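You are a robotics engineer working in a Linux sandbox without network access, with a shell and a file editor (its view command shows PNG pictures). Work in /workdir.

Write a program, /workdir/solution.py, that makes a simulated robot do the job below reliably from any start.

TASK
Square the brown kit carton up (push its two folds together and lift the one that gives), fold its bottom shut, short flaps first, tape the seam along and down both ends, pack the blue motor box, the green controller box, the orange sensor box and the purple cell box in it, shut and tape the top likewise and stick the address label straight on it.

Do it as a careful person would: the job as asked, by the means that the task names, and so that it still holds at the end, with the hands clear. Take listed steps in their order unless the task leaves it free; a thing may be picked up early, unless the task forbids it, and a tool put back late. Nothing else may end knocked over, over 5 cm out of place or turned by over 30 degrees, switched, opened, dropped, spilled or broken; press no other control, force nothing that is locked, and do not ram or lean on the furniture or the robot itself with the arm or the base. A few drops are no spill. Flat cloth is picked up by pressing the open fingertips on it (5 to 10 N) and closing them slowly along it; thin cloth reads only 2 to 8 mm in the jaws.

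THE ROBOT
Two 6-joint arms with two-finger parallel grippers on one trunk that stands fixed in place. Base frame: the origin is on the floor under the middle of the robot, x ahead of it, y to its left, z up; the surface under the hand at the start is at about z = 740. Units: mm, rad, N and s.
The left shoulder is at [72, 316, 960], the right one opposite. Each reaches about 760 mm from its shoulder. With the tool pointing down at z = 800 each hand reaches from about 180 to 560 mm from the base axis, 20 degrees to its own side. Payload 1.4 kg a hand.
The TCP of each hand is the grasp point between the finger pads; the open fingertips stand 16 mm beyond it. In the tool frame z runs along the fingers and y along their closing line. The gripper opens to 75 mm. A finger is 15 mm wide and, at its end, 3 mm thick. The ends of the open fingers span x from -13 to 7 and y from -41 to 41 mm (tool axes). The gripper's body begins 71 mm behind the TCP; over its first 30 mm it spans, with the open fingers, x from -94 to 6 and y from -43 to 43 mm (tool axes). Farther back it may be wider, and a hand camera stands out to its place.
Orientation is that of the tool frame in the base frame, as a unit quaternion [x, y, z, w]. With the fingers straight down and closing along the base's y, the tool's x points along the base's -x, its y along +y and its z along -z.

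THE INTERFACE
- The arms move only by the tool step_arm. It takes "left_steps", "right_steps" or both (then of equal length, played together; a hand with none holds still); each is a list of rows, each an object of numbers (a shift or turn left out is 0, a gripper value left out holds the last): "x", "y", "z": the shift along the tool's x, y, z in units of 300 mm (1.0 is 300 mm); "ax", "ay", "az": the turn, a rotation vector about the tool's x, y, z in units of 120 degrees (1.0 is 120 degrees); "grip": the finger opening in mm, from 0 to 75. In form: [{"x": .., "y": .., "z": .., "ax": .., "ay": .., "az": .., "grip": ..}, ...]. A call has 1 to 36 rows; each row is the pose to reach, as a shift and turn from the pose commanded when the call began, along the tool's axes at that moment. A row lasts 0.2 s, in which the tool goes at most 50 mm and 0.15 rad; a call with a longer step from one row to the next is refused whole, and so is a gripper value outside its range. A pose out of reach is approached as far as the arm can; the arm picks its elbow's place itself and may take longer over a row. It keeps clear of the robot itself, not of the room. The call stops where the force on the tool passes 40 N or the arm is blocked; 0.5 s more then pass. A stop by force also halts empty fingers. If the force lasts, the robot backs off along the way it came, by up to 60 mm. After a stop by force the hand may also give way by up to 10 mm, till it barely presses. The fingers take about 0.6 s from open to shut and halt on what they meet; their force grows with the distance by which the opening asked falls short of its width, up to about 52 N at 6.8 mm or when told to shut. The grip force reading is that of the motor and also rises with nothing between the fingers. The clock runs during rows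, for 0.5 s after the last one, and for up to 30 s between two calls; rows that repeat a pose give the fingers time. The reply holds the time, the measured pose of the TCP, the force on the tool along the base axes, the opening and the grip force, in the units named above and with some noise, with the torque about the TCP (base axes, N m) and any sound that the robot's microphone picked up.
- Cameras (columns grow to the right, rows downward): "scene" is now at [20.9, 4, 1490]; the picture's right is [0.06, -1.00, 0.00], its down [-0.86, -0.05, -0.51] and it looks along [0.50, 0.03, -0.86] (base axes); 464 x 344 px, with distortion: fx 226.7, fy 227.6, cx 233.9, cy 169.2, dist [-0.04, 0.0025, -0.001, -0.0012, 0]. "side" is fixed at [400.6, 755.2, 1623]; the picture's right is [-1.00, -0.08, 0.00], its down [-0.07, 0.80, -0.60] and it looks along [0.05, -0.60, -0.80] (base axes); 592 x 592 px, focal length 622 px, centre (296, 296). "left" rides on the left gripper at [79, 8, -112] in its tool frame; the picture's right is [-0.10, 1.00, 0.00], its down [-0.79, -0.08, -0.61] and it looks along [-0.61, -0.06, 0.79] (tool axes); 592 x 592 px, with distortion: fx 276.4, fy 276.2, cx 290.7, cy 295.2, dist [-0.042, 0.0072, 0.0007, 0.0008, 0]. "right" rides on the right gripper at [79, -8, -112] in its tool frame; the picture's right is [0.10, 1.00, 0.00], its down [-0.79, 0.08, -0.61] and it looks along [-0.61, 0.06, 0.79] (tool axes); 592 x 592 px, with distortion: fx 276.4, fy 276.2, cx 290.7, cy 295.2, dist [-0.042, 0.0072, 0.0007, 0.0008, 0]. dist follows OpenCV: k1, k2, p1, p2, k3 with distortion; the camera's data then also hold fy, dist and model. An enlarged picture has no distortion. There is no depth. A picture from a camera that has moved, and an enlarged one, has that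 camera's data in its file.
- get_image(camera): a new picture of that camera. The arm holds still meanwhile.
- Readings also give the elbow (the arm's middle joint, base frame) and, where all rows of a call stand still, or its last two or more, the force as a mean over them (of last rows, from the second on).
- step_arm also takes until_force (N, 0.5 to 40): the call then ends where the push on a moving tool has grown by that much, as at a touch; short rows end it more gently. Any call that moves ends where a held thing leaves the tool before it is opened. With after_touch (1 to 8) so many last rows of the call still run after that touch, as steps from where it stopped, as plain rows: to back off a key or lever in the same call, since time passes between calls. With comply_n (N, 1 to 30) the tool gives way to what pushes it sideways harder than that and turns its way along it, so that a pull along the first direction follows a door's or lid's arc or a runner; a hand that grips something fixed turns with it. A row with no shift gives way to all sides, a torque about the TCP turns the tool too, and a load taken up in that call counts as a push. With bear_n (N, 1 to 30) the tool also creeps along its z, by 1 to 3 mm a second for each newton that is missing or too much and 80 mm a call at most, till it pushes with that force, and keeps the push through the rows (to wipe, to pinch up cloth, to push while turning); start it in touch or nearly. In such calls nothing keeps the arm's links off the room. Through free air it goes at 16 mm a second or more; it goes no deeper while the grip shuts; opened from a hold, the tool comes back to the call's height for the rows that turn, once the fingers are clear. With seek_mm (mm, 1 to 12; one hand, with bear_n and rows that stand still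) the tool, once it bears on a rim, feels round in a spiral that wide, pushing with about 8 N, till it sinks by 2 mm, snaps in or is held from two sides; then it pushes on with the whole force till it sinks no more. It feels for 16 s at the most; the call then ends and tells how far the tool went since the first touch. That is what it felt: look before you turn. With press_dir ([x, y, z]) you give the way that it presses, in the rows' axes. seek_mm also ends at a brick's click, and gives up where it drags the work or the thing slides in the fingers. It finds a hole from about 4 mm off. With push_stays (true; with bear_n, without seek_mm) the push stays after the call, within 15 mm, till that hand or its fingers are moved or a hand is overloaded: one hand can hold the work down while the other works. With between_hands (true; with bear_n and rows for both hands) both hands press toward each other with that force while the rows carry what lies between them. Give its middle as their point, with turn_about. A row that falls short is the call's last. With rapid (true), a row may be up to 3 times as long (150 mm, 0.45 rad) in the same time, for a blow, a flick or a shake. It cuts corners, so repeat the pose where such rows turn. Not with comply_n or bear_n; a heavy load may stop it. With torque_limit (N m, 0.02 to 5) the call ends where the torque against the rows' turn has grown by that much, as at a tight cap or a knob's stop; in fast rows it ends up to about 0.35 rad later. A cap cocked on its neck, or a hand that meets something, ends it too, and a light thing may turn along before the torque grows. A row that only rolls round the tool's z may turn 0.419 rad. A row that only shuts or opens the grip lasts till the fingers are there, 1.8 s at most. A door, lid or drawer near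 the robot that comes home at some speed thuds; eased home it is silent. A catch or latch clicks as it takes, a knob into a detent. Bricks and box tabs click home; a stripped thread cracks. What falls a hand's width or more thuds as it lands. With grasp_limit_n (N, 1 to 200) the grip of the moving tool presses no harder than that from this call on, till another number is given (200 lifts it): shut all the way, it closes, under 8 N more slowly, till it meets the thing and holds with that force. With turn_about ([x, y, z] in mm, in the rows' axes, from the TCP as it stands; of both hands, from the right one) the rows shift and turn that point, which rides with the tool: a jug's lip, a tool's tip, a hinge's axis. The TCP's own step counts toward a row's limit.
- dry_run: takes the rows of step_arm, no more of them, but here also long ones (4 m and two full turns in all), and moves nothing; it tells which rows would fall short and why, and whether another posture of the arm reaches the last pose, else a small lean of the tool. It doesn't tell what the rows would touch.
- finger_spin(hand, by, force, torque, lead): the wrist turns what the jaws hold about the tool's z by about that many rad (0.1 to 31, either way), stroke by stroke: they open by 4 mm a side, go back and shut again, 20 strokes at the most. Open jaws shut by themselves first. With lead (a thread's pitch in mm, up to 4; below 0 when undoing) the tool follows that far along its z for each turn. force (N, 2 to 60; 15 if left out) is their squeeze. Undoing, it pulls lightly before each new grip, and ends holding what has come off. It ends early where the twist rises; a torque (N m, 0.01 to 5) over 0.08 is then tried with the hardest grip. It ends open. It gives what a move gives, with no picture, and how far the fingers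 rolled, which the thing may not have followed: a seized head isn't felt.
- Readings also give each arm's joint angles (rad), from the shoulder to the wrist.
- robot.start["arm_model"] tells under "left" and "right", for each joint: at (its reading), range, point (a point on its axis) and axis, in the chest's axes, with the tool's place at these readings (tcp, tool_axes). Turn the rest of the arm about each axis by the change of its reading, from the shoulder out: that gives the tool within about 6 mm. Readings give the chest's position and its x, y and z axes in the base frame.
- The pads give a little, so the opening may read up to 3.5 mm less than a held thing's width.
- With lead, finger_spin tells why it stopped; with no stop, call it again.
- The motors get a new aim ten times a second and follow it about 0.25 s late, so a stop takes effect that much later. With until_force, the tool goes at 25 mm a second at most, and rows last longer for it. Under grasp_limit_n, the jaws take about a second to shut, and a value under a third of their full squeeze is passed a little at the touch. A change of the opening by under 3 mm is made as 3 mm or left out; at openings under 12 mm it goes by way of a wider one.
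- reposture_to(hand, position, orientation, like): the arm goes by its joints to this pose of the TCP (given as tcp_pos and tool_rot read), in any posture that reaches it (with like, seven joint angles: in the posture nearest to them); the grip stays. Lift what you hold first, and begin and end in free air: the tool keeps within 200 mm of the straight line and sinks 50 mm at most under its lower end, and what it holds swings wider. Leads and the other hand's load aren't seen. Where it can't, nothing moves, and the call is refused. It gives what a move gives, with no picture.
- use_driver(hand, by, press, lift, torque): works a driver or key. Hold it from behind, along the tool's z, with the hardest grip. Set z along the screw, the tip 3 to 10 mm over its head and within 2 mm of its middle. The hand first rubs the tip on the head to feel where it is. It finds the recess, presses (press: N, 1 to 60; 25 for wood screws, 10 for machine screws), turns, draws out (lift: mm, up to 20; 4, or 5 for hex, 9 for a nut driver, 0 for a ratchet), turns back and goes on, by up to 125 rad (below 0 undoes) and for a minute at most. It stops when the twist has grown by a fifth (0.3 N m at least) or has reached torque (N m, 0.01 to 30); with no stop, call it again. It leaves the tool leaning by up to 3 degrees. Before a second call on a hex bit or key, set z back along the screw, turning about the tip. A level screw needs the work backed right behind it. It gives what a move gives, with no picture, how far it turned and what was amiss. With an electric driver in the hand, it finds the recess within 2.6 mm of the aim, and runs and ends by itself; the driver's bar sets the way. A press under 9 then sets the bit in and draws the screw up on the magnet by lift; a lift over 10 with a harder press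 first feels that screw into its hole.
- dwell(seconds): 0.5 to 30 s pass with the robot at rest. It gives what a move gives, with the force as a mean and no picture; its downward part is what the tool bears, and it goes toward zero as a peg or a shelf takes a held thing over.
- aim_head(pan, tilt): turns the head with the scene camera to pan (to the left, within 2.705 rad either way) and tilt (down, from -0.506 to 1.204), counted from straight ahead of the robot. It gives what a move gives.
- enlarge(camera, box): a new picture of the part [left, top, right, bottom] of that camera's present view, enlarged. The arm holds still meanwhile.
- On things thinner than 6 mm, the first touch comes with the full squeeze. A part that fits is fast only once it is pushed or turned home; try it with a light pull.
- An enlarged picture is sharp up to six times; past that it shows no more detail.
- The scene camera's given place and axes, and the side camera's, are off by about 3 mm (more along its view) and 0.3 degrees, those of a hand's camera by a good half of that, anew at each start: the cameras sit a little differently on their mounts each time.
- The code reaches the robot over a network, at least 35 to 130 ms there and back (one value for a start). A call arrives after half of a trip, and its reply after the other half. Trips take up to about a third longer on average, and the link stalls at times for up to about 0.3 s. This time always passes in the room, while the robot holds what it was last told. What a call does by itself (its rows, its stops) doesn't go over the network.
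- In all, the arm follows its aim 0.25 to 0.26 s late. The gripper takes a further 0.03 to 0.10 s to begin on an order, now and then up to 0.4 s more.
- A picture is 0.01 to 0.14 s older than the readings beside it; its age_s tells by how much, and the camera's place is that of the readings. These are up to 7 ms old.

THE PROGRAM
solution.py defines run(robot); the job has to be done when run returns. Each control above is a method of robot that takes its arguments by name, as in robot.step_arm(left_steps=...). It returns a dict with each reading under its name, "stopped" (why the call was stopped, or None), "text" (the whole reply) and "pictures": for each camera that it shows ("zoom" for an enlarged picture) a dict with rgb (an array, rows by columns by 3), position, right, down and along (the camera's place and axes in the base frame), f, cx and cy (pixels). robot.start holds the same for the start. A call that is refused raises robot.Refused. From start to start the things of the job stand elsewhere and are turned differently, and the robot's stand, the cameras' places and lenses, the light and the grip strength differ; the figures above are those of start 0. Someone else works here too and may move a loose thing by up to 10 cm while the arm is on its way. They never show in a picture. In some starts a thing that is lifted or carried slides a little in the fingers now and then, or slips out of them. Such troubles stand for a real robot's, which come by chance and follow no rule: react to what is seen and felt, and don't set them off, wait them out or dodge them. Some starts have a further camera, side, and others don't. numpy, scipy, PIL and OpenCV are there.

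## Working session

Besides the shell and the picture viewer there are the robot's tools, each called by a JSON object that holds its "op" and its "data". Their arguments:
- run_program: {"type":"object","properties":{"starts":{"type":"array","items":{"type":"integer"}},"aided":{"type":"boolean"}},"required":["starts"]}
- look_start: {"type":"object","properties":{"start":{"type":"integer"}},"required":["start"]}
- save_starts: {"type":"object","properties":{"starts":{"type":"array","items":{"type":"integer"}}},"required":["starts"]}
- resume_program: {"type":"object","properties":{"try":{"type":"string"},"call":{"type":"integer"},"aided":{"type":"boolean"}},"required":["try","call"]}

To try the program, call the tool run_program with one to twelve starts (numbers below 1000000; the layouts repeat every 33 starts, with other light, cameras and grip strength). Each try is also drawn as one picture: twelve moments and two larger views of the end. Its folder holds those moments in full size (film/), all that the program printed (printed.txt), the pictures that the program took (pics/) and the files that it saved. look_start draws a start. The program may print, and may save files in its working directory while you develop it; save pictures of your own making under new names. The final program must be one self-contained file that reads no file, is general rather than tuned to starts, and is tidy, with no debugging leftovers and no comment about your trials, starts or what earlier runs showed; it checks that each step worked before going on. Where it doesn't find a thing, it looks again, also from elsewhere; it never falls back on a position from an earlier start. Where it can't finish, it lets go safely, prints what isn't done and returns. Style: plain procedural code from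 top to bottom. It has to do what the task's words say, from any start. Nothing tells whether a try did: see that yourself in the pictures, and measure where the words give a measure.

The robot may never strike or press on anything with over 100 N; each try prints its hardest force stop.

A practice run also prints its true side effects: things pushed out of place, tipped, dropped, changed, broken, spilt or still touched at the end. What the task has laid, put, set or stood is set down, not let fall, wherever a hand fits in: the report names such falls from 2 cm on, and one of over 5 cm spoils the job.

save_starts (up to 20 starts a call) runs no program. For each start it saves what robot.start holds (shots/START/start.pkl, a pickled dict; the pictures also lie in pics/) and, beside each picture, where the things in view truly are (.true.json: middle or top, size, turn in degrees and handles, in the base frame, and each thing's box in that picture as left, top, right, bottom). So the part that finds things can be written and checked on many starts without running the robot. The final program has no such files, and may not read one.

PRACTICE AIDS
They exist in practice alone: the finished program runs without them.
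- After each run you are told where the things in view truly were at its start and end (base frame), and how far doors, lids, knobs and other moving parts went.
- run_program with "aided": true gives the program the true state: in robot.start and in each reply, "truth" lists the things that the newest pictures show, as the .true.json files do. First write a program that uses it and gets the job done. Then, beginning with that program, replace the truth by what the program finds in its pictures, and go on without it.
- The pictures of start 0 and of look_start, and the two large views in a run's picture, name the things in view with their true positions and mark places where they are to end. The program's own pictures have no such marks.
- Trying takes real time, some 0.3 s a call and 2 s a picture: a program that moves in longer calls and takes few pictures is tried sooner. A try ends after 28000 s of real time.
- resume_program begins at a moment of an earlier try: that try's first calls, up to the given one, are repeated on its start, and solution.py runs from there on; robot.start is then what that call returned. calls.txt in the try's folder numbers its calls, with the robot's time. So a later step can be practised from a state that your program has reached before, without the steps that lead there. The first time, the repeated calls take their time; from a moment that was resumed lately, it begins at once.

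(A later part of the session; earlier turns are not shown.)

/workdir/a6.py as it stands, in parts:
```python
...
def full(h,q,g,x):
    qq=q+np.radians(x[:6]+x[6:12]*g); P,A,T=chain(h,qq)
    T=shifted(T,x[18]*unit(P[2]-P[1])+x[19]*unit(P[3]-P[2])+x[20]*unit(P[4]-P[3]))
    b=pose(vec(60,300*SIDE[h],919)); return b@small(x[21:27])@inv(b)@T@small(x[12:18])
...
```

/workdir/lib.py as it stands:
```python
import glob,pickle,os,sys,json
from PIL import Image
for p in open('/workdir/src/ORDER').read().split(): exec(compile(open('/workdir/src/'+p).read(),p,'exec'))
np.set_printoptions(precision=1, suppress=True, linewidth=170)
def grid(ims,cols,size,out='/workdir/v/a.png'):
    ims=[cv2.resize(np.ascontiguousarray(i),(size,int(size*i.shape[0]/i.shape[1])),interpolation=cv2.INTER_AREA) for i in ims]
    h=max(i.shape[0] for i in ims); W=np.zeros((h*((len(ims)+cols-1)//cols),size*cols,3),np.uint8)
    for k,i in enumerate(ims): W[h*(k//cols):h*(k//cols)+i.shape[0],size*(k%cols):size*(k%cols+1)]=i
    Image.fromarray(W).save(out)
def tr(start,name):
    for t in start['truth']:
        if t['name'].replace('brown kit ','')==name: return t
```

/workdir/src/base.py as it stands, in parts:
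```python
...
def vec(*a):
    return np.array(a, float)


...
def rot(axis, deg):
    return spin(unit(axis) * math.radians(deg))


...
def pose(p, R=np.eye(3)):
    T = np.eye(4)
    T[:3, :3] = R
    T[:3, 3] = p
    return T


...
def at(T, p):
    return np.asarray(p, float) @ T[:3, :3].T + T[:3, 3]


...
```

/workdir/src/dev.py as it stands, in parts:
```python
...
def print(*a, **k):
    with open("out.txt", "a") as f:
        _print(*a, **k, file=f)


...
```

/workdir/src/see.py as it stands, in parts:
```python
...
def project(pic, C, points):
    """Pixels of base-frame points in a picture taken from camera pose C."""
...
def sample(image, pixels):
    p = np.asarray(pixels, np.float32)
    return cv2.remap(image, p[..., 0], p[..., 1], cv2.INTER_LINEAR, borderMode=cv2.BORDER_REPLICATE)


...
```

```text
truly, parts that move: brown kit carton front bottom flap turns from 90 (shut) to 0 (open) degrees: 0 at the start, 0 to 0 on the way, 0 at the end; brown kit carton back bottom flap turns from 90 (shut) to 0 (open) degrees: 0 at the start, 0 to 0 on the way, 0 at the end; brown kit carton left bottom flap turns from 90 (shut) to 0 (open) degrees: 0 at the start, 0 to 0 on the way, 0 at the end; brown kit carton back wall turns from 90 (shut) to 0 (open) degrees: 178 at the start, 178 to 178 on the way, 178 at the end; brown kit carton left wall turns from 90 (shut) to 0 (open) degrees: 2 at the start, 2 to 2 on the way, 2 at the end; brown kit carton right bottom flap turns from 90 (shut) to 0 (open) degrees: -0 at the start, -0 to -0 on the way, -0 at the end; brown kit carton right wall turns from 90 (shut) to 0 (open) degrees: 2 at the start, 2 to 2 on the way, 2 at the end; brown kit carton front top flap turns from 90 (shut) to 0 (open) degrees: 0 at the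 start, 0 to 0 on the way, 0 at the end

start 108: the program ran to its end; ended at 37 s after 32 calls; force stops 0; side effects: none; picture: runs/073_start108/film.png
truly, at the start (base frame, mm): brown kit carton middle [464.0, -26.0, 742.0], turned -92.0 degrees; blue motor box middle [439.0, 160.0, 762.0], turned 100.0 degrees; brown kit carton inside top [419.0, -24.0, 818.0], turned -92.0 degrees; green controller box middle [429.0, 260.0, 759.0], turned 93.0 degrees; orange sensor box middle [546.0, 174.0, 760.0], turned 91.0 degrees; purple cell box middle [535.0, 273.0, 759.0], turned 102.0 degrees; address label middle [476.0, -513.0, 815.0], turned -82.0 degrees; brown kit carton back bottom flap middle [370.0, -173.0, 751.0], turned to 0.0 degrees (shut 90.0, open 0.0); brown kit carton front bottom flap middle [375.0, -23.0, 742.0], turned to 0.0 degrees (shut 90.0, open 0.0); brown kit carton left bottom flap middle [380.0, 12.0, 748.0], turned to 0.0 degrees (shut 90.0, open 0.0); brown kit carton right bottom flap middle [373.0, -208.0, 744.0], turned to -0.0 degrees (shut 90.0, open 0.0); brown kit carton back wall middle [459.0, -176.0, 751.0], turned to 178.0 degrees (shut 90.0, open 0.0); brown kit carton left wall middle [465.0, 9.0, 748.0], turned to 2.0 degrees (shut 90.0, open 0.0); brown kit carton right wall middle [458.0, -211.0, 744.0], turned to 2.0 degrees (shut 90.0, open 0.0); brown kit carton back top flap middle [548.0, -179.0, 751.0], turned to 0.0 degrees (shut 90.0, open 0.0); brown kit carton front top flap middle [553.0, -29.0, 742.0], turned to 0.0 degrees (shut 90.0, open 0.0)
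truly, at the end (base frame, mm): brown kit carton middle [464.0, -26.0, 742.0], turned -92.0 degrees; blue motor box middle [439.0, 160.0, 762.0], turned 100.0 degrees; brown kit carton inside top [419.0, -24.0, 818.0], turned -92.0 degrees; green controller box middle [429.0, 260.0, 759.0], turned 93.0 degrees; orange sensor box middle [546.0, 174.0, 760.0], turned 91.0 degrees; purple cell box middle [535.0, 273.0, 759.0], turned 102.0 degrees; address label middle [476.0, -513.0, 815.0], turned -82.0 degrees; order board middle [490.0, 217.0, 744.0], turned 97.0 degrees; label feeder middle [502.0, -510.0, 777.0], turned -82.0 degrees; red tape gun middle [506.0, -356.0, 769.0], turned 2.0 degrees; brown kit carton left wall middle [465.0, 9.0, 748.0], turned to 2.0 degrees (shut 90.0, open 0.0); brown kit carton left top flap middle [550.0, 6.0, 748.0], turned to 0.0 degrees (shut 90.0, open 0.0); brown kit carton left bottom flap middle [380.0, 12.0, 748.0], turned to 0.0 degrees (shut 90.0, open 0.0); brown kit carton front top flap middle [553.0, -29.0, 742.0], turned to 0.0 degrees (shut 90.0, open 0.0); brown kit carton front bottom flap middle [375.0, -23.0, 742.0], turned to 0.0 degrees (shut 90.0, open 0.0); brown kit carton right bottom flap middle [373.0, -208.0, 744.0], turned to -0.0 degrees (shut 90.0, open 0.0)
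truly, parts that move: brown kit carton back bottom flap turns from 90 (shut) to 0 (open) degrees: 0 at the start, 0 to 0 on the way, 0 at the end; brown kit carton front bottom flap turns from 90 (shut) to 0 (open) degrees: 0 at the start, 0 to 0 on the way, 0 at the end; brown kit carton left bottom flap turns from 90 (shut) to 0 (open) degrees: 0 at the start, 0 to 0 on the way, 0 at the end; brown kit carton right bottom flap turns from 90 (shut) to 0 (open) degrees: -0 at the start, -0 to -0 on the way, -0 at the end; brown kit carton back wall turns from 90 (shut) to 0 (open) degrees: 178 at the start, 178 to 178 on the way, 178 at the end; brown kit carton left wall turns from 90 (shut) to 0 (open) degrees: 2 at the start, 2 to 2 on the way, 2 at the end; brown kit carton right wall turns from 90 (shut) to 0 (open) degrees: 2 at the start, 2 to 2 on the way, 2 at the end; brown kit carton back top flap turns from 90 (shut) to 0 (open) degrees: 0 at the start, 0 to 0 on the way, 0 at the end

start 109: the program ran to its end; ended at 41 s after 36 calls; force stops 0; side effects: none; picture: runs/073_start109/film.png
truly, at the start (base frame, mm): brown kit carton middle [335.0, 61.0, 742.0], turned -103.0 degrees; blue motor box middle [249.0, 274.0, 762.0], turned 93.0 degrees; brown kit carton inside top [291.0, 71.0, 818.0], turned -103.0 degrees; green controller box middle [252.0, 374.0, 759.0], turned 86.0 degrees; orange sensor box middle [357.0, 274.0, 760.0], turned 84.0 degrees; purple cell box middle [359.0, 374.0, 759.0], turned 95.0 degrees; address label middle [460.0, -459.0, 815.0], turned -88.0 degrees; order board middle [307.0, 324.0, 744.0], turned 90.0 degrees; brown kit carton back wall middle [302.0, -85.0, 751.0], turned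 to 178.0 degrees (shut 90.0, open 0.0); brown kit carton back bottom flap middle [215.0, -66.0, 751.0], turned to 0.0 degrees (shut 90.0, open 0.0); brown kit carton front bottom flap middle [248.0, 81.0, 742.0], turned to 0.0 degrees (shut 90.0, open 0.0); brown kit carton left bottom flap middle [260.0, 114.0, 748.0], turned to 0.0 degrees (shut 90.0, open 0.0); brown kit carton left wall middle [342.0, 95.0, 748.0], turned to 2.0 degrees (shut 90.0, open 0.0); brown kit carton back top flap middle [388.0, -105.0, 751.0], turned to 0.0 degrees (shut 90.0, open 0.0); brown kit carton front top flap middle [421.0, 42.0, 742.0], turned to 0.0 degrees (shut 90.0, open 0.0); brown kit carton left top flap middle [425.0, 77.0, 748.0], turned to 0.0 degrees (shut 90.0, open 0.0)
truly, at the end (base frame, mm): brown kit carton middle [335.0, 61.0, 742.0], turned -103.0 degrees; blue motor box middle [249.0, 274.0, 762.0], turned 93.0 degrees; brown kit carton inside top [291.0, 71.0, 818.0], turned -103.0 degrees; green controller box middle [252.0, 374.0, 759.0], turned 86.0 degrees; orange sensor box middle [357.0, 274.0, 760.0], turned 84.0 degrees; purple cell box middle [359.0, 374.0, 759.0], turned 95.0 degrees; address label middle [460.0, -459.0, 815.0], turned -88.0 degrees; order board middle [307.0, 324.0, 744.0], turned 90.0 degrees; label feeder middle [486.0, -458.0, 777.0], turned -88.0 degrees; red tape gun middle [396.0, -300.0, 769.0], turned 7.0 degrees; brown kit carton left bottom flap middle [260.0, 114.0, 748.0], turned to 0.0 degrees (shut 90.0, open 0.0); brown kit carton left wall middle [342.0, 95.0, 748.0], turned to 2.0 degrees (shut 90.0, open 0.0); brown kit carton front bottom flap middle [248.0, 81.0, 742.0], turned to 0.0 degrees (shut 90.0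, open 0.0); brown kit carton left top flap middle [425.0, 77.0, 748.0], turned to 0.0 degrees (shut 90.0, open 0.0); brown kit carton front top flap middle [421.0, 42.0, 742.0], turned to 0.0 degrees (shut 90.0, open 0.0); brown kit carton right top flap middle [377.0, -138.0, 744.0], turned to -0.0 degrees (shut 90.0, open 0.0)
truly, parts that move: brown kit carton back wall turns from 90 (shut) to 0 (open) degrees: 178 at the start, 178 to 178 on the way, 178 at the end; brown kit carton back bottom flap turns from 90 (shut) to 0 (open) degrees: 0 at the start, 0 to 0 on the way, 0 at the end; brown kit carton front bottom flap turns from 90 (shut) to 0 (open) degrees: 0 at the start, 0 to 0 on the way, 0 at the end; brown kit carton left bottom flap turns from 90 (shut) to 0 (open) degrees: 0 at the start, 0 to 0 on the way, 0 at the end; brown kit carton left wall turns from 90 (shut) to 0 (open) degrees: 2 at the start, 2 to 2 on the way, 2 at the end; brown kit carton back top flap turns from 90 (shut) to 0 (open) degrees: 0 at the start, 0 to 0 on the way, 0 at the end; brown kit carton front top flap turns from 90 (shut) to 0 (open) degrees: 0 at the start, 0 to 0 on the way, 0 at the end; brown kit carton left top flap turns from 90 (shut) to 0 (open) degrees: 0 at the start, 0 to 0 on the way, 0 at the end

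start 110: the program crashed; ended at 38 s after 27 calls; force stops 0; side effects: none; picture: runs/073_start110/film.png
truly, at the start (base frame, mm): brown kit carton middle [468.0, 58.0, 742.0], turned -101.0 degrees; blue motor box middle [394.0, 388.0, 762.0], turned 57.0 degrees; brown kit carton inside top [424.0, 67.0, 818.0], turned -101.0 degrees; green controller box middle [455.0, 467.0, 759.0], turned 50.0 degrees; orange sensor box middle [481.0, 324.0, 760.0], turned 48.0 degrees; purple cell box middle [541.0, 404.0, 759.0], turned 59.0 degrees; address label middle [618.0, -387.0, 815.0], turned -93.0 degrees; brown kit carton back bottom flap middle [351.0, -71.0, 751.0], turned to 0.0 degrees (shut 90.0, open 0.0); brown kit carton right bottom flap middle [348.0, -106.0, 744.0], turned to -0.0 degrees (shut 90.0, open 0.0); brown kit carton front bottom flap middle [381.0, 76.0, 742.0], turned to 0.0 degrees (shut 90.0, open 0.0); brown kit carton left bottom flap middle [391.0, 110.0, 748.0], turned to 0.0 degrees (shut 90.0, open 0.0); brown kit carton back wall middle [438.0, -89.0, 751.0], turned to 178.0 degrees (shut 90.0, open 0.0); brown kit carton right wall middle [431.0, -123.0, 744.0], turned to 2.0 degrees (shut 90.0, open 0.0); brown kit carton left wall middle [475.0, 93.0, 748.0], turned to 2.0 degrees (shut 90.0, open 0.0); brown kit carton back top flap middle [525.0, -106.0, 751.0], turned to 0.0 degrees (shut 90.0, open 0.0); brown kit carton right top flap middle [515.0, -140.0, 744.0], turned to -0.0 degrees (shut 90.0, open 0.0)
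truly, at the end (base frame, mm): brown kit carton middle [468.0, 58.0, 742.0], turned -101.0 degrees; blue motor box middle [394.0, 388.0, 762.0], turned 57.0 degrees; brown kit carton inside top [424.0, 67.0, 818.0], turned -101.0 degrees; green controller box middle [455.0, 467.0, 759.0], turned 50.0 degrees; orange sensor box middle [481.0, 324.0, 760.0], turned 48.0 degrees; purple cell box middle [541.0, 404.0, 759.0], turned 59.0 degrees; address label middle [618.0, -387.0, 815.0], turned -93.0 degrees; order board middle [470.0, 394.0, 744.0], turned 54.0 degrees; brown kit carton right bottom flap middle [348.0, -106.0, 744.0], turned to -0.0 degrees (shut 90.0, open 0.0); brown kit carton left bottom flap middle [391.0, 110.0, 748.0], turned to 0.0 degrees (shut 90.0, open 0.0); brown kit carton right wall middle [431.0, -123.0, 744.0], turned to 2.0 degrees (shut 90.0, open 0.0); brown kit carton back bottom flap middle [351.0, -71.0, 751.0], turned to 0.0 degrees (shut 90.0, open 0.0)
truly, parts that move: brown kit carton back bottom flap turns from 90 (shut) to 0 (open) degrees: 0 at the start, 0 to 0 on the way, 0 at the end; brown kit carton right bottom flap turns from 90 (shut) to 0 (open) degrees: -0 at the start, -0 to -0 on the way, -0 at the end; brown kit carton front bottom flap turns from 90 (shut) to 0 (open) degrees: 0 at the start, 0 to 0 on the way, 0 at the end; brown kit carton left bottom flap turns from 90 (shut) to 0 (open) degrees: 0 at the start, 0 to 0 on the way, 0 at the end; brown kit carton back wall turns from 90 (shut) to 0 (open) degrees: 178 at the start, 178 to 178 on the way, 178 at the end; brown kit carton right wall turns from 90 (shut) to 0 (open) degrees: 2 at the start, 2 to 2 on the way, 2 at the end; brown kit carton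 left wall turns from 90 (shut) to 0 (open) degrees: 2 at the start, 2 to 2 on the way, 2 at the end; brown kit carton back top flap turns from 90 (shut) to 0 (open) degrees: 0 at the start, 0 to 0 on the way, 0 at the end
Traceback (most recent call last):
  File "solution.py", line 1315, in run
    b=vec(*TT['order board']['centre']); g=vec(*TT['red tape gun']['centre']); l=vec(*TT['address label']['centre'])
                                                ~~^^^^^^^^^^^^^^^^
KeyError: 'red tape gun'

start 117: the program ran to its end; ended at 40 s after 33 calls; force stops 0; side effects: none; picture: runs/073_start117/film.png
truly, at the start (base frame, mm): brown kit carton middle [487.0, -46.0, 742.0], turned -69.0 degrees; blue motor box middle [427.0, 300.0, 762.0], turned 34.0 degrees; brown kit carton inside top [445.0, -62.0, 818.0], turned -69.0 degrees; green controller box middle [515.0, 349.0, 759.0], turned 27.0 degrees; orange sensor box middle [483.0, 208.0, 760.0], turned 25.0 degrees; purple cell box middle [570.0, 257.0, 759.0], turned 36.0 degrees; address label middle [522.0, -543.0, 815.0], turned -102.0 degrees; brown kit carton left bottom flap middle [395.0, -43.0, 748.0], turned to 0.0 degrees (shut 90.0, open 0.0); brown kit carton front bottom flap middle [403.0, -78.0, 742.0], turned to 0.0 degrees (shut 90.0, open 0.0); brown kit carton back bottom flap middle [456.0, -218.0, 751.0], turned to 0.0 degrees (shut 90.0, open 0.0); brown kit carton left wall middle [474.0, -13.0, 748.0], turned to 2.0 degrees (shut 90.0, open 0.0); brown kit carton back wall middle [539.0, -187.0, 751.0], turned to 178.0 degrees (shut 90.0, open 0.0); brown kit carton left top flap middle [554.0, 16.0, 748.0], turned to 0.0 degrees (shut 90.0, open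 0.0); brown kit carton front top flap middle [570.0, -15.0, 742.0], turned to 0.0 degrees (shut 90.0, open 0.0); brown kit carton back top flap middle [623.0, -155.0, 751.0], turned to 0.0 degrees (shut 90.0, open 0.0); red tape gun middle [510.0, -393.0, 769.0], turned -1.0 degrees
truly, at the end (base frame, mm): brown kit carton middle [487.0, -46.0, 742.0], turned -69.0 degrees; blue motor box middle [427.0, 300.0, 762.0], turned 34.0 degrees; brown kit carton inside top [445.0, -62.0, 818.0], turned -69.0 degrees; green controller box middle [515.0, 349.0, 759.0], turned 27.0 degrees; orange sensor box middle [483.0, 208.0, 760.0], turned 25.0 degrees; purple cell box middle [570.0, 257.0, 759.0], turned 36.0 degrees; address label middle [522.0, -543.0, 815.0], turned -102.0 degrees; order board middle [500.0, 276.0, 744.0], turned 31.0 degrees; label feeder middle [548.0, -548.0, 777.0], turned -102.0 degrees; red tape gun middle [510.0, -393.0, 769.0], turned -1.0 degrees; brown kit carton left top flap middle [554.0, 16.0, 748.0], turned to 0.0 degrees (shut 90.0, open 0.0); brown kit carton left wall middle [474.0, -13.0, 748.0], turned to 2.0 degrees (shut 90.0, open 0.0); brown kit carton front top flap middle [570.0, -15.0, 742.0], turned to 0.0 degrees (shut 90.0, open 0.0); teal t-shirt middle [804.0, 384.0, 757.0], its own corners (two of the hem, then the upper outer ends) [[686.0, 330.0, 745.0], [688.0, 332.0, 742.0], [790.0, 406.0, 759.0], [792.0, 405.0, 764.0]], the middle of its top edge [681.0, 461.0, 753.0], 21% lying open; brown kit carton right bottom flap middle [472.0, -249.0, 744.0], turned to -0.0 degrees (shut 90.0, open 0.0); brown kit carton left bottom flap middle [395.0, -43.0, 748.0], turned to 0.0 degrees (shut 90.0, open 0.0)
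truly, parts that move: brown kit carton left bottom flap turns from 90 (shut) to 0 (open) degrees: 0 at the start, 0 to 0 on the way, 0 at the end; brown kit carton front bottom flap turns from 90 (shut) to 0 (open) degrees: 0 at the start, 0 to 0 on the way, 0 at the end; brown kit carton back bottom flap turns from 90 (shut) to 0 (open) degrees: 0 at the start, 0 to 0 on the way, 0 at the end; brown kit carton left wall turns from 90 (shut) to 0 (open) degrees: 2 at the start, 2 to 2 on the way, 2 at the end; brown kit carton back wall turns from 90 (shut) to 0 (open) degrees: 178 at the start, 178 to 178 on the way, 178 at the end; brown kit carton left top flap turns from 90 (shut) to 0 (open) degrees: 0 at the start, 0 to 0 on the way, 0 at the end; brown kit carton front top flap turns from 90 (shut) to 0 (open) degrees: 0 at the start, 0 to 0 on the way, 0 at the end; brown kit carton back top flap turns from 90 (shut) to 0 (open) degrees: 0 at the start, 0 to 0 on the way, 0 at the end

start 121: the program ran to its end; ended at 40 s after 33 calls; force stops 0; side effects: none; picture: runs/073_start121/film.png
truly, at the start (base frame, mm): brown kit carton middle [489.0, 158.0, 742.0], turned -87.0 degrees; blue motor box middle [462.0, 490.0, 762.0], turned -17.0 degrees; brown kit carton inside top [444.0, 156.0, 818.0], turned -87.0 degrees; green controller box middle [555.0, 453.0, 759.0], turned -24.0 degrees; orange sensor box middle [425.0, 389.0, 760.0], turned -26.0 degrees; purple cell box middle [519.0, 353.0, 759.0], turned -15.0 degrees; address label middle [581.0, -411.0, 815.0], turned -81.0 degrees; brown kit carton back bottom flap middle [409.0, 3.0, 751.0], turned to 0.0 degrees (shut 90.0, open 0.0); brown kit carton right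 bottom flap middle [415.0, -31.0, 744.0], turned to -0.0 degrees (shut 90.0, open 0.0); order board middle [489.0, 419.0, 744.0], turned -20.0 degrees; brown kit carton left bottom flap middle [402.0, 188.0, 748.0], turned to 0.0 degrees (shut 90.0, open 0.0); brown kit carton front bottom flap middle [400.0, 153.0, 742.0], turned to 0.0 degrees (shut 90.0, open 0.0); brown kit carton back wall middle [498.0, 9.0, 751.0], turned to 178.0 degrees (shut 90.0, open 0.0); brown kit carton right wall middle [500.0, -27.0, 744.0], turned to 2.0 degrees (shut 90.0, open 0.0); brown kit carton left wall middle [487.0, 193.0, 748.0], turned to 2.0 degrees (shut 90.0, open 0.0); brown kit carton left top flap middle [572.0, 198.0, 748.0], turned to 0.0 degrees (shut 90.0, open 0.0)
truly, at the end (base frame, mm): brown kit carton middle [489.0, 158.0, 742.0], turned -87.0 degrees; blue motor box middle [462.0, 490.0, 762.0], turned -17.0 degrees; brown kit carton inside top [444.0, 156.0, 818.0], turned -87.0 degrees; green controller box middle [555.0, 453.0, 759.0], turned -24.0 degrees; orange sensor box middle [425.0, 389.0, 760.0], turned -26.0 degrees; purple cell box middle [519.0, 353.0, 759.0], turned -15.0 degrees; address label middle [581.0, -411.0, 815.0], turned -81.0 degrees; order board middle [489.0, 419.0, 744.0], turned -20.0 degrees; label feeder middle [607.0, -407.0, 777.0], turned -81.0 degrees; brown kit carton left wall middle [487.0, 193.0, 748.0], turned to 2.0 degrees (shut 90.0, open 0.0); red tape gun middle [528.0, -198.0, 769.0], turned 10.0 degrees; brown kit carton left top flap middle [572.0, 198.0, 748.0], turned to 0.0 degrees (shut 90.0, open 0.0); brown kit carton left bottom flap middle [402.0, 188.0, 748.0], turned to 0.0 degrees (shut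 90.0, open 0.0); brown kit carton front top flap middle [578.0, 163.0, 742.0], turned to 0.0 degrees (shut 90.0, open 0.0); brown kit carton front bottom flap middle [400.0, 153.0, 742.0], turned to 0.0 degrees (shut 90.0, open 0.0); teal t-shirt middle [804.0, 534.0, 757.0], its own corners (two of the hem, then the upper outer ends) [[686.0, 480.0, 745.0], [688.0, 482.0, 742.0], [790.0, 556.0, 759.0], [792.0, 555.0, 764.0]], the middle of its top edge [681.0, 611.0, 753.0], 21% lying open
truly, parts that move: brown kit carton back bottom flap turns from 90 (shut) to 0 (open) degrees: 0 at the start, 0 to 0 on the way, 0 at the end; brown kit carton right bottom flap turns from 90 (shut) to 0 (open) degrees: -0 at the start, -0 to -0 on the way, -0 at the end; brown kit carton left bottom flap turns from 90 (shut) to 0 (open) degrees: 0 at the start, 0 to 0 on the way, 0 at the end; brown kit carton front bottom flap turns from 90 (shut) to 0 (open) degrees: 0 at the start, 0 to 0 on the way, 0 at the end; brown kit carton back wall turns from 90 (shut) to 0 (open) degrees: 178 at the start, 178 to 178 on the way, 178 at the end; brown kit carton right wall turns from 90 (shut) to 0 (open) degrees: 2 at the start, 2 to 2 on the way, 2 at the end; brown kit carton left wall turns from 90 (shut) to 0 (open) degrees: 2 at the start, 2 to 2 on the way, 2 at the end; brown kit carton left top flap turns from 90 (shut) to 0 (open) degrees: 0 at the start, 0 to 0 on the way, 0 at the end

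start 125: the program ran to its end; ended at 41 s after 34 calls; force stops 0; side effects: none; picture: runs/073_start125/film.png
truly, at the start (base frame, mm): brown kit carton middle [408.0, 129.0, 742.0], turned -77.0 degrees; blue motor box middle [463.0, 430.0, 762.0], turned -140.0 degrees; brown kit carton inside top [365.0, 119.0, 818.0], turned -77.0 degrees; green controller box middle [381.0, 373.0, 759.0], turned -147.0 degrees; orange sensor box middle [398.0, 517.0, 760.0], turned -149.0 degrees; purple cell box middle [317.0, 459.0, 759.0], turned -138.0 degrees; address label middle [443.0, -456.0, 815.0], turned -96.0 degrees; brown kit carton front bottom flap middle [322.0, 109.0, 742.0], turned to 0.1 degrees (shut 90.0, open 0.0); brown kit carton back bottom flap middle [356.0, -37.0, 751.0], turned to 0.0 degrees (shut 90.0, open 0.0); brown kit carton left bottom flap middle [317.0, 144.0, 748.0], turned to 0.0 degrees (shut 90.0, open 0.0); brown kit carton back wall middle [443.0, -16.0, 751.0], turned to 178.0 degrees (shut 90.0, open 0.0); brown kit carton left wall middle [400.0, 164.0, 748.0], turned to 2.0 degrees (shut 90.0, open 0.0); order board middle [388.0, 447.0, 744.0], turned -143.0 degrees; brown kit carton front top flap middle [495.0, 150.0, 742.0], turned to 0.0 degrees (shut 90.0, open 0.0); brown kit carton left top flap middle [483.0, 183.0, 748.0], turned to 0.0 degrees (shut 90.0, open 0.0); brown kit carton back top flap middle [529.0, 4.0, 751.0], turned to -0.2 degrees (shut 90.0, open 0.0)
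truly, at the end (base frame, mm): brown kit carton middle [408.0, 129.0, 742.0], turned -77.0 degrees; blue motor box middle [463.0, 430.0, 762.0], turned -140.0 degrees; brown kit carton inside top [365.0, 119.0, 818.0], turned -77.0 degrees; green controller box middle [381.0, 373.0, 759.0], turned -147.0 degrees; orange sensor box middle [398.0, 517.0, 760.0], turned -149.0 degrees; purple cell box middle [317.0, 459.0, 759.0], turned -138.0 degrees; address label middle [443.0, -456.0, 815.0], turned -96.0 degrees; order board middle [388.0, 447.0, 744.0], turned -143.0 degrees; label feeder middle [469.0, -459.0, 777.0], turned -96.0 degrees; red tape gun middle [467.0, -258.0, 769.0], turned 7.0 degrees; brown kit carton left top flap middle [483.0, 183.0, 748.0], turned to 0.0 degrees (shut 90.0, open 0.0); brown kit carton left wall middle [400.0, 164.0, 748.0], turned to 2.0 degrees (shut 90.0, open 0.0); brown kit carton left bottom flap middle [317.0, 144.0, 748.0], turned to 0.0 degrees (shut 90.0, open 0.0); teal t-shirt middle [704.0, 484.0, 757.0], its own corners (two of the hem, then the upper outer ends) [[586.0, 430.0, 745.0], [588.0, 432.0, 742.0], [690.0, 506.0, 759.0], [692.0, 505.0, 764.0]], the middle of its top edge [581.0, 561.0, 753.0], 21% lying open; brown kit carton front top flap middle [495.0, 150.0, 742.0], turned to 0.0 degrees (shut 90.0, open 0.0); brown kit carton front bottom flap middle [322.0, 109.0, 742.0], turned to 0.1 degrees (shut 90.0, open 0.0)
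truly, parts that move: brown kit carton front bottom flap turns from 90 (shut) to 0 (open) degrees: 0.1 at the start, 0.1 to 0.1 on the way, 0.1 at the end; brown kit carton back bottom flap turns from 90 (shut) to 0 (open) degrees: 0 at the start, 0 to 0 on the way, 0 at the end; brown kit carton left bottom flap turns from 90 (shut) to 0 (open) degrees: 0 at the start, 0 to 0 on the way, 0 at the end; brown kit carton back wall turns from 90 (shut) to 0 (open) degrees: 178 at the start, 178 to 178 on the way, 178 at the end; brown kit carton left wall turns from 90 (shut) to 0 (open) degrees: 2 at the start, 2 to 2 on the way, 2 at the end; brown kit carton front top flap turns from 90 (shut) to 0 (open) degrees: 0 at the start, 0 to 0 on the way, 0 at the end; brown kit carton left top flap turns from 90 (shut) to 0 (open) degrees: 0 at the start, 0 to 0 on the way, 0 at the end; brown kit carton back top flap turns from 90 (shut) to 0 (open) degrees: -0.2 at the start, -0.2 to -0.2 on the way, -0.2 at the end

start 126: the program ran to its end; ended at 44 s after 36 calls; force stops 0; side effects: none; picture: runs/073_start126/film.png
truly, at the start (base frame, mm): brown kit carton middle [317.0, 89.0, 742.0], turned -95.0 degrees; blue motor box middle [249.0, 300.0, 762.0], turned 85.0 degrees; brown kit carton inside top [273.0, 93.0, 818.0], turned -95.0 degrees; green controller box middle [266.0, 398.0, 759.0], turned 78.0 degrees; orange sensor box middle [356.0, 284.0, 760.0], turned 76.0 degrees; purple cell box middle [372.0, 383.0, 759.0], turned 87.0 degrees; address label middle [358.0, -395.0, 815.0], turned -103.0 degrees; brown kit carton back wall middle [306.0, -60.0, 751.0], turned to 178.0 degrees (shut 90.0, open 0.0); brown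 kit carton back bottom flap middle [217.0, -53.0, 751.0], turned to 0.0 degrees (shut 90.0, open 0.0); brown kit carton front bottom flap middle [229.0, 96.0, 742.0], turned to 0.0 degrees (shut 90.0, open 0.0); brown kit carton back top flap middle [394.0, -67.0, 751.0], turned to 0.0 degrees (shut 90.0, open 0.0); brown kit carton left wall middle [320.0, 124.0, 748.0], turned to 2.0 degrees (shut 90.0, open 0.0); brown kit carton left bottom flap middle [236.0, 131.0, 748.0], turned to 0.0 degrees (shut 90.0, open 0.0); order board middle [314.0, 341.0, 744.0], turned 82.0 degrees; brown kit carton front top flap middle [406.0, 82.0, 742.0], turned to 0.0 degrees (shut 90.0, open 0.0); brown kit carton left top flap middle [405.0, 118.0, 748.0], turned to 0.0 degrees (shut 90.0, open 0.0)
truly, at the end (base frame, mm): brown kit carton middle [317.0, 89.0, 742.0], turned -95.0 degrees; blue motor box middle [249.0, 300.0, 762.0], turned 85.0 degrees; brown kit carton inside top [273.0, 93.0, 818.0], turned -95.0 degrees; green controller box middle [266.0, 398.0, 759.0], turned 78.0 degrees; orange sensor box middle [356.0, 284.0, 760.0], turned 76.0 degrees; purple cell box middle [372.0, 383.0, 759.0], turned 87.0 degrees; address label middle [358.0, -395.0, 815.0], turned -103.0 degrees; order board middle [314.0, 341.0, 744.0], turned 82.0 degrees; label feeder middle [383.0, -401.0, 777.0], turned -103.0 degrees; red tape gun middle [393.0, -247.0, 769.0], turned 0.0 degrees; brown kit carton left wall middle [320.0, 124.0, 748.0], turned to 2.0 degrees (shut 90.0, open 0.0); brown kit carton left bottom flap middle [236.0, 131.0, 748.0], turned to 0.0 degrees (shut 90.0, open 0.0); brown kit carton left top flap middle [405.0, 118.0, 748.0], turned to 0.0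 degrees (shut 90.0, open 0.0); brown kit carton front bottom flap middle [229.0, 96.0, 742.0], turned to 0.0 degrees (shut 90.0, open 0.0); brown kit carton front top flap middle [406.0, 82.0, 742.0], turned to 0.0 degrees (shut 90.0, open 0.0); brown kit carton right wall middle [303.0, -95.0, 744.0], turned to 2.0 degrees (shut 90.0, open 0.0)
truly, parts that move: brown kit carton back wall turns from 90 (shut) to 0 (open) degrees: 178 at the start, 178 to 178 on the way, 178 at the end; brown kit carton back bottom flap turns from 90 (shut) to 0 (open) degrees: 0 at the start, 0 to 0 on the way, 0 at the end; brown kit carton front bottom flap turns from 90 (shut) to 0 (open) degrees: 0 at the start, 0 to 0 on the way, 0 at the end; brown kit carton back top flap turns from 90 (shut) to 0 (open) degrees: 0 at the start, 0 to 0 on the way, 0 at the end; brown kit carton left wall turns from 90 (shut) to 0 (open) degrees: 2 at the start, 2 to 2 on the way, 2 at the end; brown kit carton left bottom flap turns from 90 (shut) to 0 (open) degrees: 0 at the start, 0 to 0 on the way, 0 at the end; brown kit carton front top flap turns from 90 (shut) to 0 (open) degrees: 0 at the start, 0 to 0 on the way, 0 at the end; brown kit carton left top flap turns from 90 (shut) to 0 (open) degrees: 0 at the start, 0 to 0 on the way, 0 at the end

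start 127: the program ran to its end; ended at 37 s after 33 calls; force stops 0; side effects: none; picture: runs/073_start127/film.png
truly, at the start (base frame, mm): brown kit carton middle [467.0, -42.0, 742.0], turned -108.0 degrees; blue motor box middle [411.0, 397.0, 762.0], turned -24.0 degrees; brown kit carton inside top [424.0, -29.0, 818.0], turned -108.0 degrees; green controller box middle [499.0, 349.0, 759.0], turned -31.0 degrees; orange sensor box middle [363.0, 301.0, 760.0], turned -33.0 degrees; purple cell box middle [451.0, 254.0, 759.0], turned -22.0 degrees; address label middle [531.0, -556.0, 815.0], turned -94.0 degrees; brown kit carton back bottom flap middle [337.0, -158.0, 751.0], turned to 0.0 degrees (shut 90.0, open 0.0); brown kit carton front bottom flap middle [382.0, -15.0, 742.0], turned to 0.0 degrees (shut 90.0, open 0.0); brown kit carton back wall middle [421.0, -185.0, 751.0], turned to 178.0 degrees (shut 90.0, open 0.0); brown kit carton left bottom flap middle [396.0, 17.0, 748.0], turned to 0.0 degrees (shut 90.0, open 0.0); order board middle [430.0, 323.0, 744.0], turned -27.0 degrees; brown kit carton left wall middle [477.0, -9.0, 748.0], turned to 2.0 degrees (shut 90.0, open 0.0); brown kit carton back top flap middle [506.0, -212.0, 751.0], turned to 0.0 degrees (shut 90.0, open 0.0); brown kit carton front top flap middle [551.0, -69.0, 742.0], turned to 0.0 degrees (shut 90.0, open 0.0); brown kit carton left top flap middle [558.0, -34.0, 748.0], turned to 0.0 degrees (shut 90.0, open 0.0)
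truly, at the end (base frame, mm): brown kit carton middle [467.0, -42.0, 742.0], turned -108.0 degrees; blue motor box middle [411.0, 397.0, 762.0], turned -24.0 degrees; brown kit carton inside top [424.0, -29.0, 818.0], turned -108.0 degrees; green controller box middle [499.0, 349.0, 759.0], turned -31.0 degrees; orange sensor box middle [363.0, 301.0, 760.0], turned -33.0 degrees; purple cell box middle [451.0, 254.0, 759.0], turned -22.0 degrees; address label middle [531.0, -556.0, 815.0], turned -94.0 degrees; order board middle [430.0, 323.0, 744.0], turned -27.0 degrees; label feeder middle [557.0, -558.0, 777.0], turned -94.0 degrees; red tape gun middle [482.0, -410.0, 769.0], turned 2.0 degrees; brown kit carton left bottom flap middle [396.0, 17.0, 748.0], turned to 0.0 degrees (shut 90.0, open 0.0); teal t-shirt middle [754.0, 384.0, 757.0], its own corners (two of the hem, then the upper outer ends) [[636.0, 330.0, 745.0], [638.0, 332.0, 742.0], [740.0, 406.0, 759.0], [742.0, 405.0, 764.0]], the middle of its top edge [631.0, 461.0, 753.0], 21% lying open; brown kit carton right top flap middle [492.0, -244.0, 744.0], turned to -0.0 degrees (shut 90.0, open 0.0); brown kit carton left wall middle [477.0, -9.0, 748.0], turned to 2.0 degrees (shut 90.0, open 0.0); brown kit carton front bottom flap middle [382.0, -15.0, 742.0], turned to 0.0 degrees (shut 90.0, open 0.0); brown kit carton back top flap middle [506.0, -212.0, 751.0], turned to 0.0 degrees (shut 90.0, open 0.0)
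truly, parts that move: brown kit carton back bottom flap turns from 90 (shut) to 0 (open) degrees: 0 at the start, 0 to 0 on the way, 0 at the end; brown kit carton front bottom flap turns from 90 (shut) to 0 (open) degrees: 0 at the start, 0 to 0 on the way, 0 at the end; brown kit carton back wall turns from 90 (shut) to 0 (open) degrees: 178 at the start, 178 to 178 on the way, 178 at the end; brown kit carton left bottom flap turns from 90 (shut) to 0 (open) degrees: 0 at the start, 0 to 0 on the way, 0 at the end; brown kit carton left wall turns from 90 (shut) to 0 (open) degrees: 2 at the start, 2 to 2 on the way, 2 at the end; brown kit carton back top flap turns from 90 (shut) to 0 (open) degrees: 0 at the start, 0 to 0 on the way, 0 at the end; brown kit carton front top flap turns from 90 (shut) to 0 (open) degrees: 0 at the start, 0 to 0 on the way, 0 at the end; brown kit carton left top flap turns from 90 (shut) to 0 (open) degrees: 0 at the start, 0 to 0 on the way, 0 at the end

start 131: the program ran to its end; ended at 38 s after 35 calls; force stops 0; side effects: none; picture: runs/073_start131/film.png
truly, at the start (base frame, mm): brown kit carton middle [369.0, 97.0, 742.0], turned -94.0 degrees; blue motor box middle [259.0, 347.0, 762.0], turned 85.0 degrees; brown kit carton inside top [325.0, 100.0, 819.0], turned -94.0 degrees; green controller box middle [277.0, 445.0, 759.0], turned 78.0 degrees; orange sensor box middle [366.0, 331.0, 760.0], turned 76.0 degrees; purple cell box middle [383.0, 430.0, 759.0], turned 87.0 degrees; address label middle [364.0, -448.0, 815.0], turned -97.0 degrees; label feeder middle [390.0, -451.0, 777.0], turned -97.0 degrees; red tape gun middle [362.0, -226.0, 769.0], turned -7.0 degrees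; order board middle [324.0, 388.0, 744.0], turned 82.0 degrees; brown kit carton left bottom flap middle [287.0, 138.0, 748.0], turned to 0.0 degrees (shut 90.0, open 0.0); brown kit carton left wall middle [372.0, 132.0, 748.0], turned to 2.0 degrees (shut 90.0, open 0.0); brown kit carton front bottom flap middle [281.0, 103.0, 742.0], turned to -0.0 degrees (shut 90.0, open 0.0); brown kit carton left top flap middle [456.0, 126.0, 748.0], turned to 0.0 degrees (shut 90.0, open 0.0); brown kit carton front top flap middle [458.0, 91.0, 742.0], turned to -0.0 degrees (shut 90.0, open 0.0); brown kit carton right wall middle [357.0, -88.0, 744.0], turned to 2.0 degrees (shut 90.0, open 0.0)
truly, at the end (base frame, mm): brown kit carton middle [369.0, 97.0, 742.0], turned -94.0 degrees; blue motor box middle [259.0, 347.0, 762.0], turned 85.0 degrees; brown kit carton inside top [325.0, 100.0, 819.0], turned -94.0 degrees; green controller box middle [277.0, 445.0, 759.0], turned 78.0 degrees; orange sensor box middle [366.0, 331.0, 760.0], turned 76.0 degrees; purple cell box middle [383.0, 430.0, 759.0], turned 87.0 degrees; address label middle [364.0, -448.0, 815.0], turned -97.0 degrees; order board middle [324.0, 388.0, 744.0], turned 82.0 degrees; label feeder middle [390.0, -451.0, 777.0], turned -97.0 degrees; red tape gun middle [362.0, -226.0, 769.0], turned -7.0 degrees; brown kit carton left bottom flap middle [287.0, 138.0, 748.0], turned to 0.0 degrees (shut 90.0, open 0.0); brown kit carton left wall middle [372.0, 132.0, 748.0], turned to 2.0 degrees (shut 90.0, open 0.0); brown kit carton front bottom flap middle [281.0, 103.0, 742.0], turned to -0.0 degrees (shut 90.0, open 0.0); brown kit carton left top flap middle [456.0, 126.0, 748.0], turned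 to 0.0 degrees (shut 90.0, open 0.0); brown kit carton front top flap middle [458.0, 91.0, 742.0], turned to -0.0 degrees (shut 90.0, open 0.0); teal t-shirt middle [654.0, 484.0, 757.0], its own corners (two of the hem, then the upper outer ends) [[536.0, 430.0, 745.0], [538.0, 432.0, 742.0], [640.0, 506.0, 759.0], [642.0, 505.0, 764.0]], the middle of its top edge [531.0, 561.0, 753.0], 21% lying open
truly, parts that move: brown kit carton left bottom flap turns from 90 (shut) to 0 (open) degrees: 0 at the start, 0 to 0 on the way, 0 at the end; brown kit carton left wall turns from 90 (shut) to 0 (open) degrees: 2 at the start, 2 to 2 on the way, 2 at the end; brown kit carton front bottom flap turns from 90 (shut) to 0 (open) degrees: -0 at the start, -0 to -0 on the way, -0 at the end; brown kit carton left top flap turns from 90 (shut) to 0 (open) degrees: 0 at the start, 0 to 0 on the way, 0 at the end; brown kit carton front top flap turns from 90 (shut) to 0 (open) degrees: -0 at the start, -0 to -0 on the way, -0 at the end; brown kit carton right wall turns from 90 (shut) to 0 (open) degrees: 2 at the start, 2 to 2 on the way, 2 at the end; brown kit carton right bottom flap turns from 90 (shut) to 0 (open) degrees: -0 at the start, -0 to -0 on the way, -0 at the end; brown kit carton back top flap turns from 90 (shut) to 0 (open) degrees: 0 at the start, 0 to 0 on the way, 0 at the end
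```

```bash
cd /workdir && cat > b4.py <<'E'
from lib import *
def load(d):
    f=glob.glob(d+'/n*_things.pkl')
    if not f: return None
    (pics,T),st,_=pickle.load(open(f[0],'rb')); return pics,T,st
if __name__=='__main__':
    ims=[]
    for k in (101,104,121,131):
        pics,T,st=load(f'runs/073_start{k}')
        ims+=[np.uint8(pics[n]['rgb']) for n in ('all','left','right','hboard','hgun','hlabel')]
    grid(ims,6,330)
E
python3 b4.py
```

```text
(no output)
```

View /workdir/v/a.png

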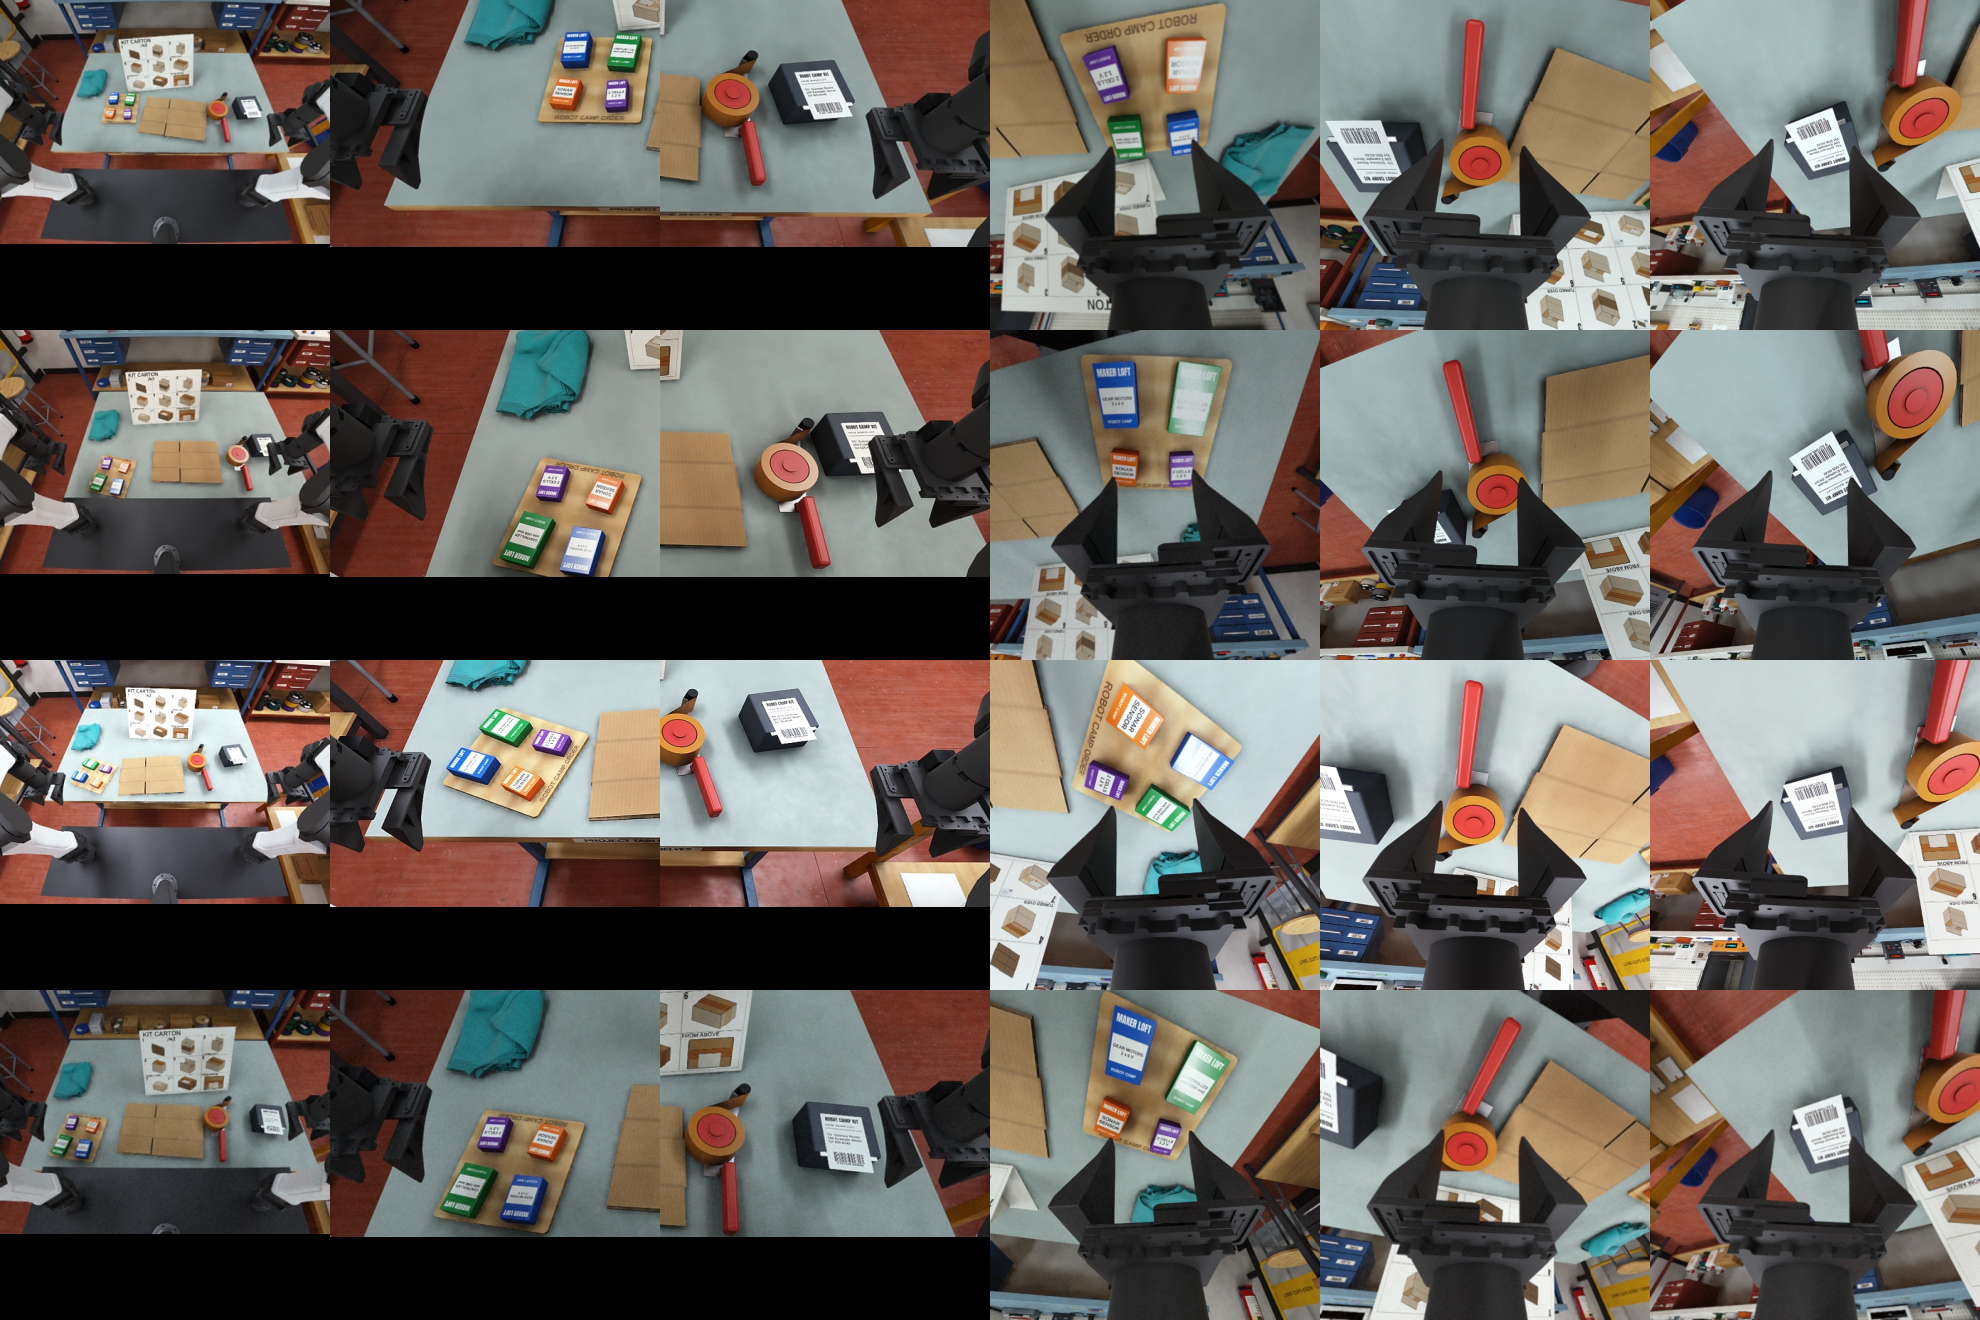

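```bash
cd /workdir && cat > b5.py <<'E'
from b4 import *
import matplotlib; matplotlib.use('Agg'); import matplotlib.pyplot as plt
fig,ax=plt.subplots(1,2,figsize=(18,9))
rng=np.random.default_rng(0)
for d in sorted(glob.glob('runs/073*')):
    r=load(d)
    if not r: continue
    pics,T,st=r; tc=T['brown kit carton']; off=st['T'][:3,3]-vec(*tc['centre']); off[2]=0
    print(d[-3:],off.round(1),end=' ')
    P=lambda n: pose(vec(*T[n]['centre'])+off,rot(Z,T[n]['yaw']))
    def put(pn,pts,c):
        p=pics[pn]; rgb=cv2.GaussianBlur(np.float32(p['rgb']),(0,0),0.7); px=project(p,p['C'],pts); ok=(px>0).all(1)&(px<np.array(rgb.shape[1::-1])-1).all(1)
        if not ok.any(): return
        v=sample(rgb,px[ok][None])[0]; s=v.sum(1)+40
        a=ax[int(pn[0]=='h')]; a.scatter((v[:,0]-v[:,1])/s,(v[:,1]-v[:,2])/s,s=4,c=c)
    for pn in ('board','hboard'):
        for n,c in (('blue motor box','blue'),('green controller box','green'),('orange sensor box','orange'),('purple cell box','purple')):
            h=vec(*T[n]['size'])/2; u=rng.uniform(-1,1,(40,3))*(h-(7,5,0)); u[:,2]=h[2]; put(pn,at(P(n),u),c)
        u=rng.uniform(-1,1,(40,3))*(4,90,0)+(0,0,4); put(pn,at(P('order board'),u),'y')
        u=rng.uniform(-1,1,(20,3))*(20,20,0)+(0,0,-4); put(pn,at(P('order board'),u)+(0,160,0),'gray')
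    G=P('red tape gun')@pose([141.5,-50.5,0])
    for pn in ('gun','hgun'):
        a=rng.uniform(0,6.3,30); put(pn,at(G,np.column_stack([-107+25*np.cos(a),58.5+25*np.sin(a),np.full(30,26)])),'red')
        put(pn,at(G,np.column_stack([-107+47*np.cos(a),58.5+47*np.sin(a),np.full(30,25)])),'brown')
        put(pn,at(G,np.column_stack([rng.uniform(-290,-190,30),np.full(30,33.5),np.full(30,16)])),'pink')
    u=rng.uniform(-1,1,(20,3))*(20,20,0); put('all',u+(150,-750,0),'k')
    if 'teal t-shirt' in T: put('all',vec(*T['teal t-shirt']['centre'])+u,'c')
    put('all',at(st['T'],u*3+(50,0,8)),'tan')
for a in ax: a.grid(); a.set_aspect('equal')
plt.tight_layout(); plt.savefig('v/a.png',dpi=80)
E
python3 b5.py
```

```text
Traceback (most recent call last):
  File "/workdir/b5.py", line 2, in <module>
    import matplotlib; matplotlib.use('Agg'); import matplotlib.pyplot as plt
    ^^^^^^^^^^^^^^^^^
ModuleNotFoundError: No module named 'matplotlib'
```

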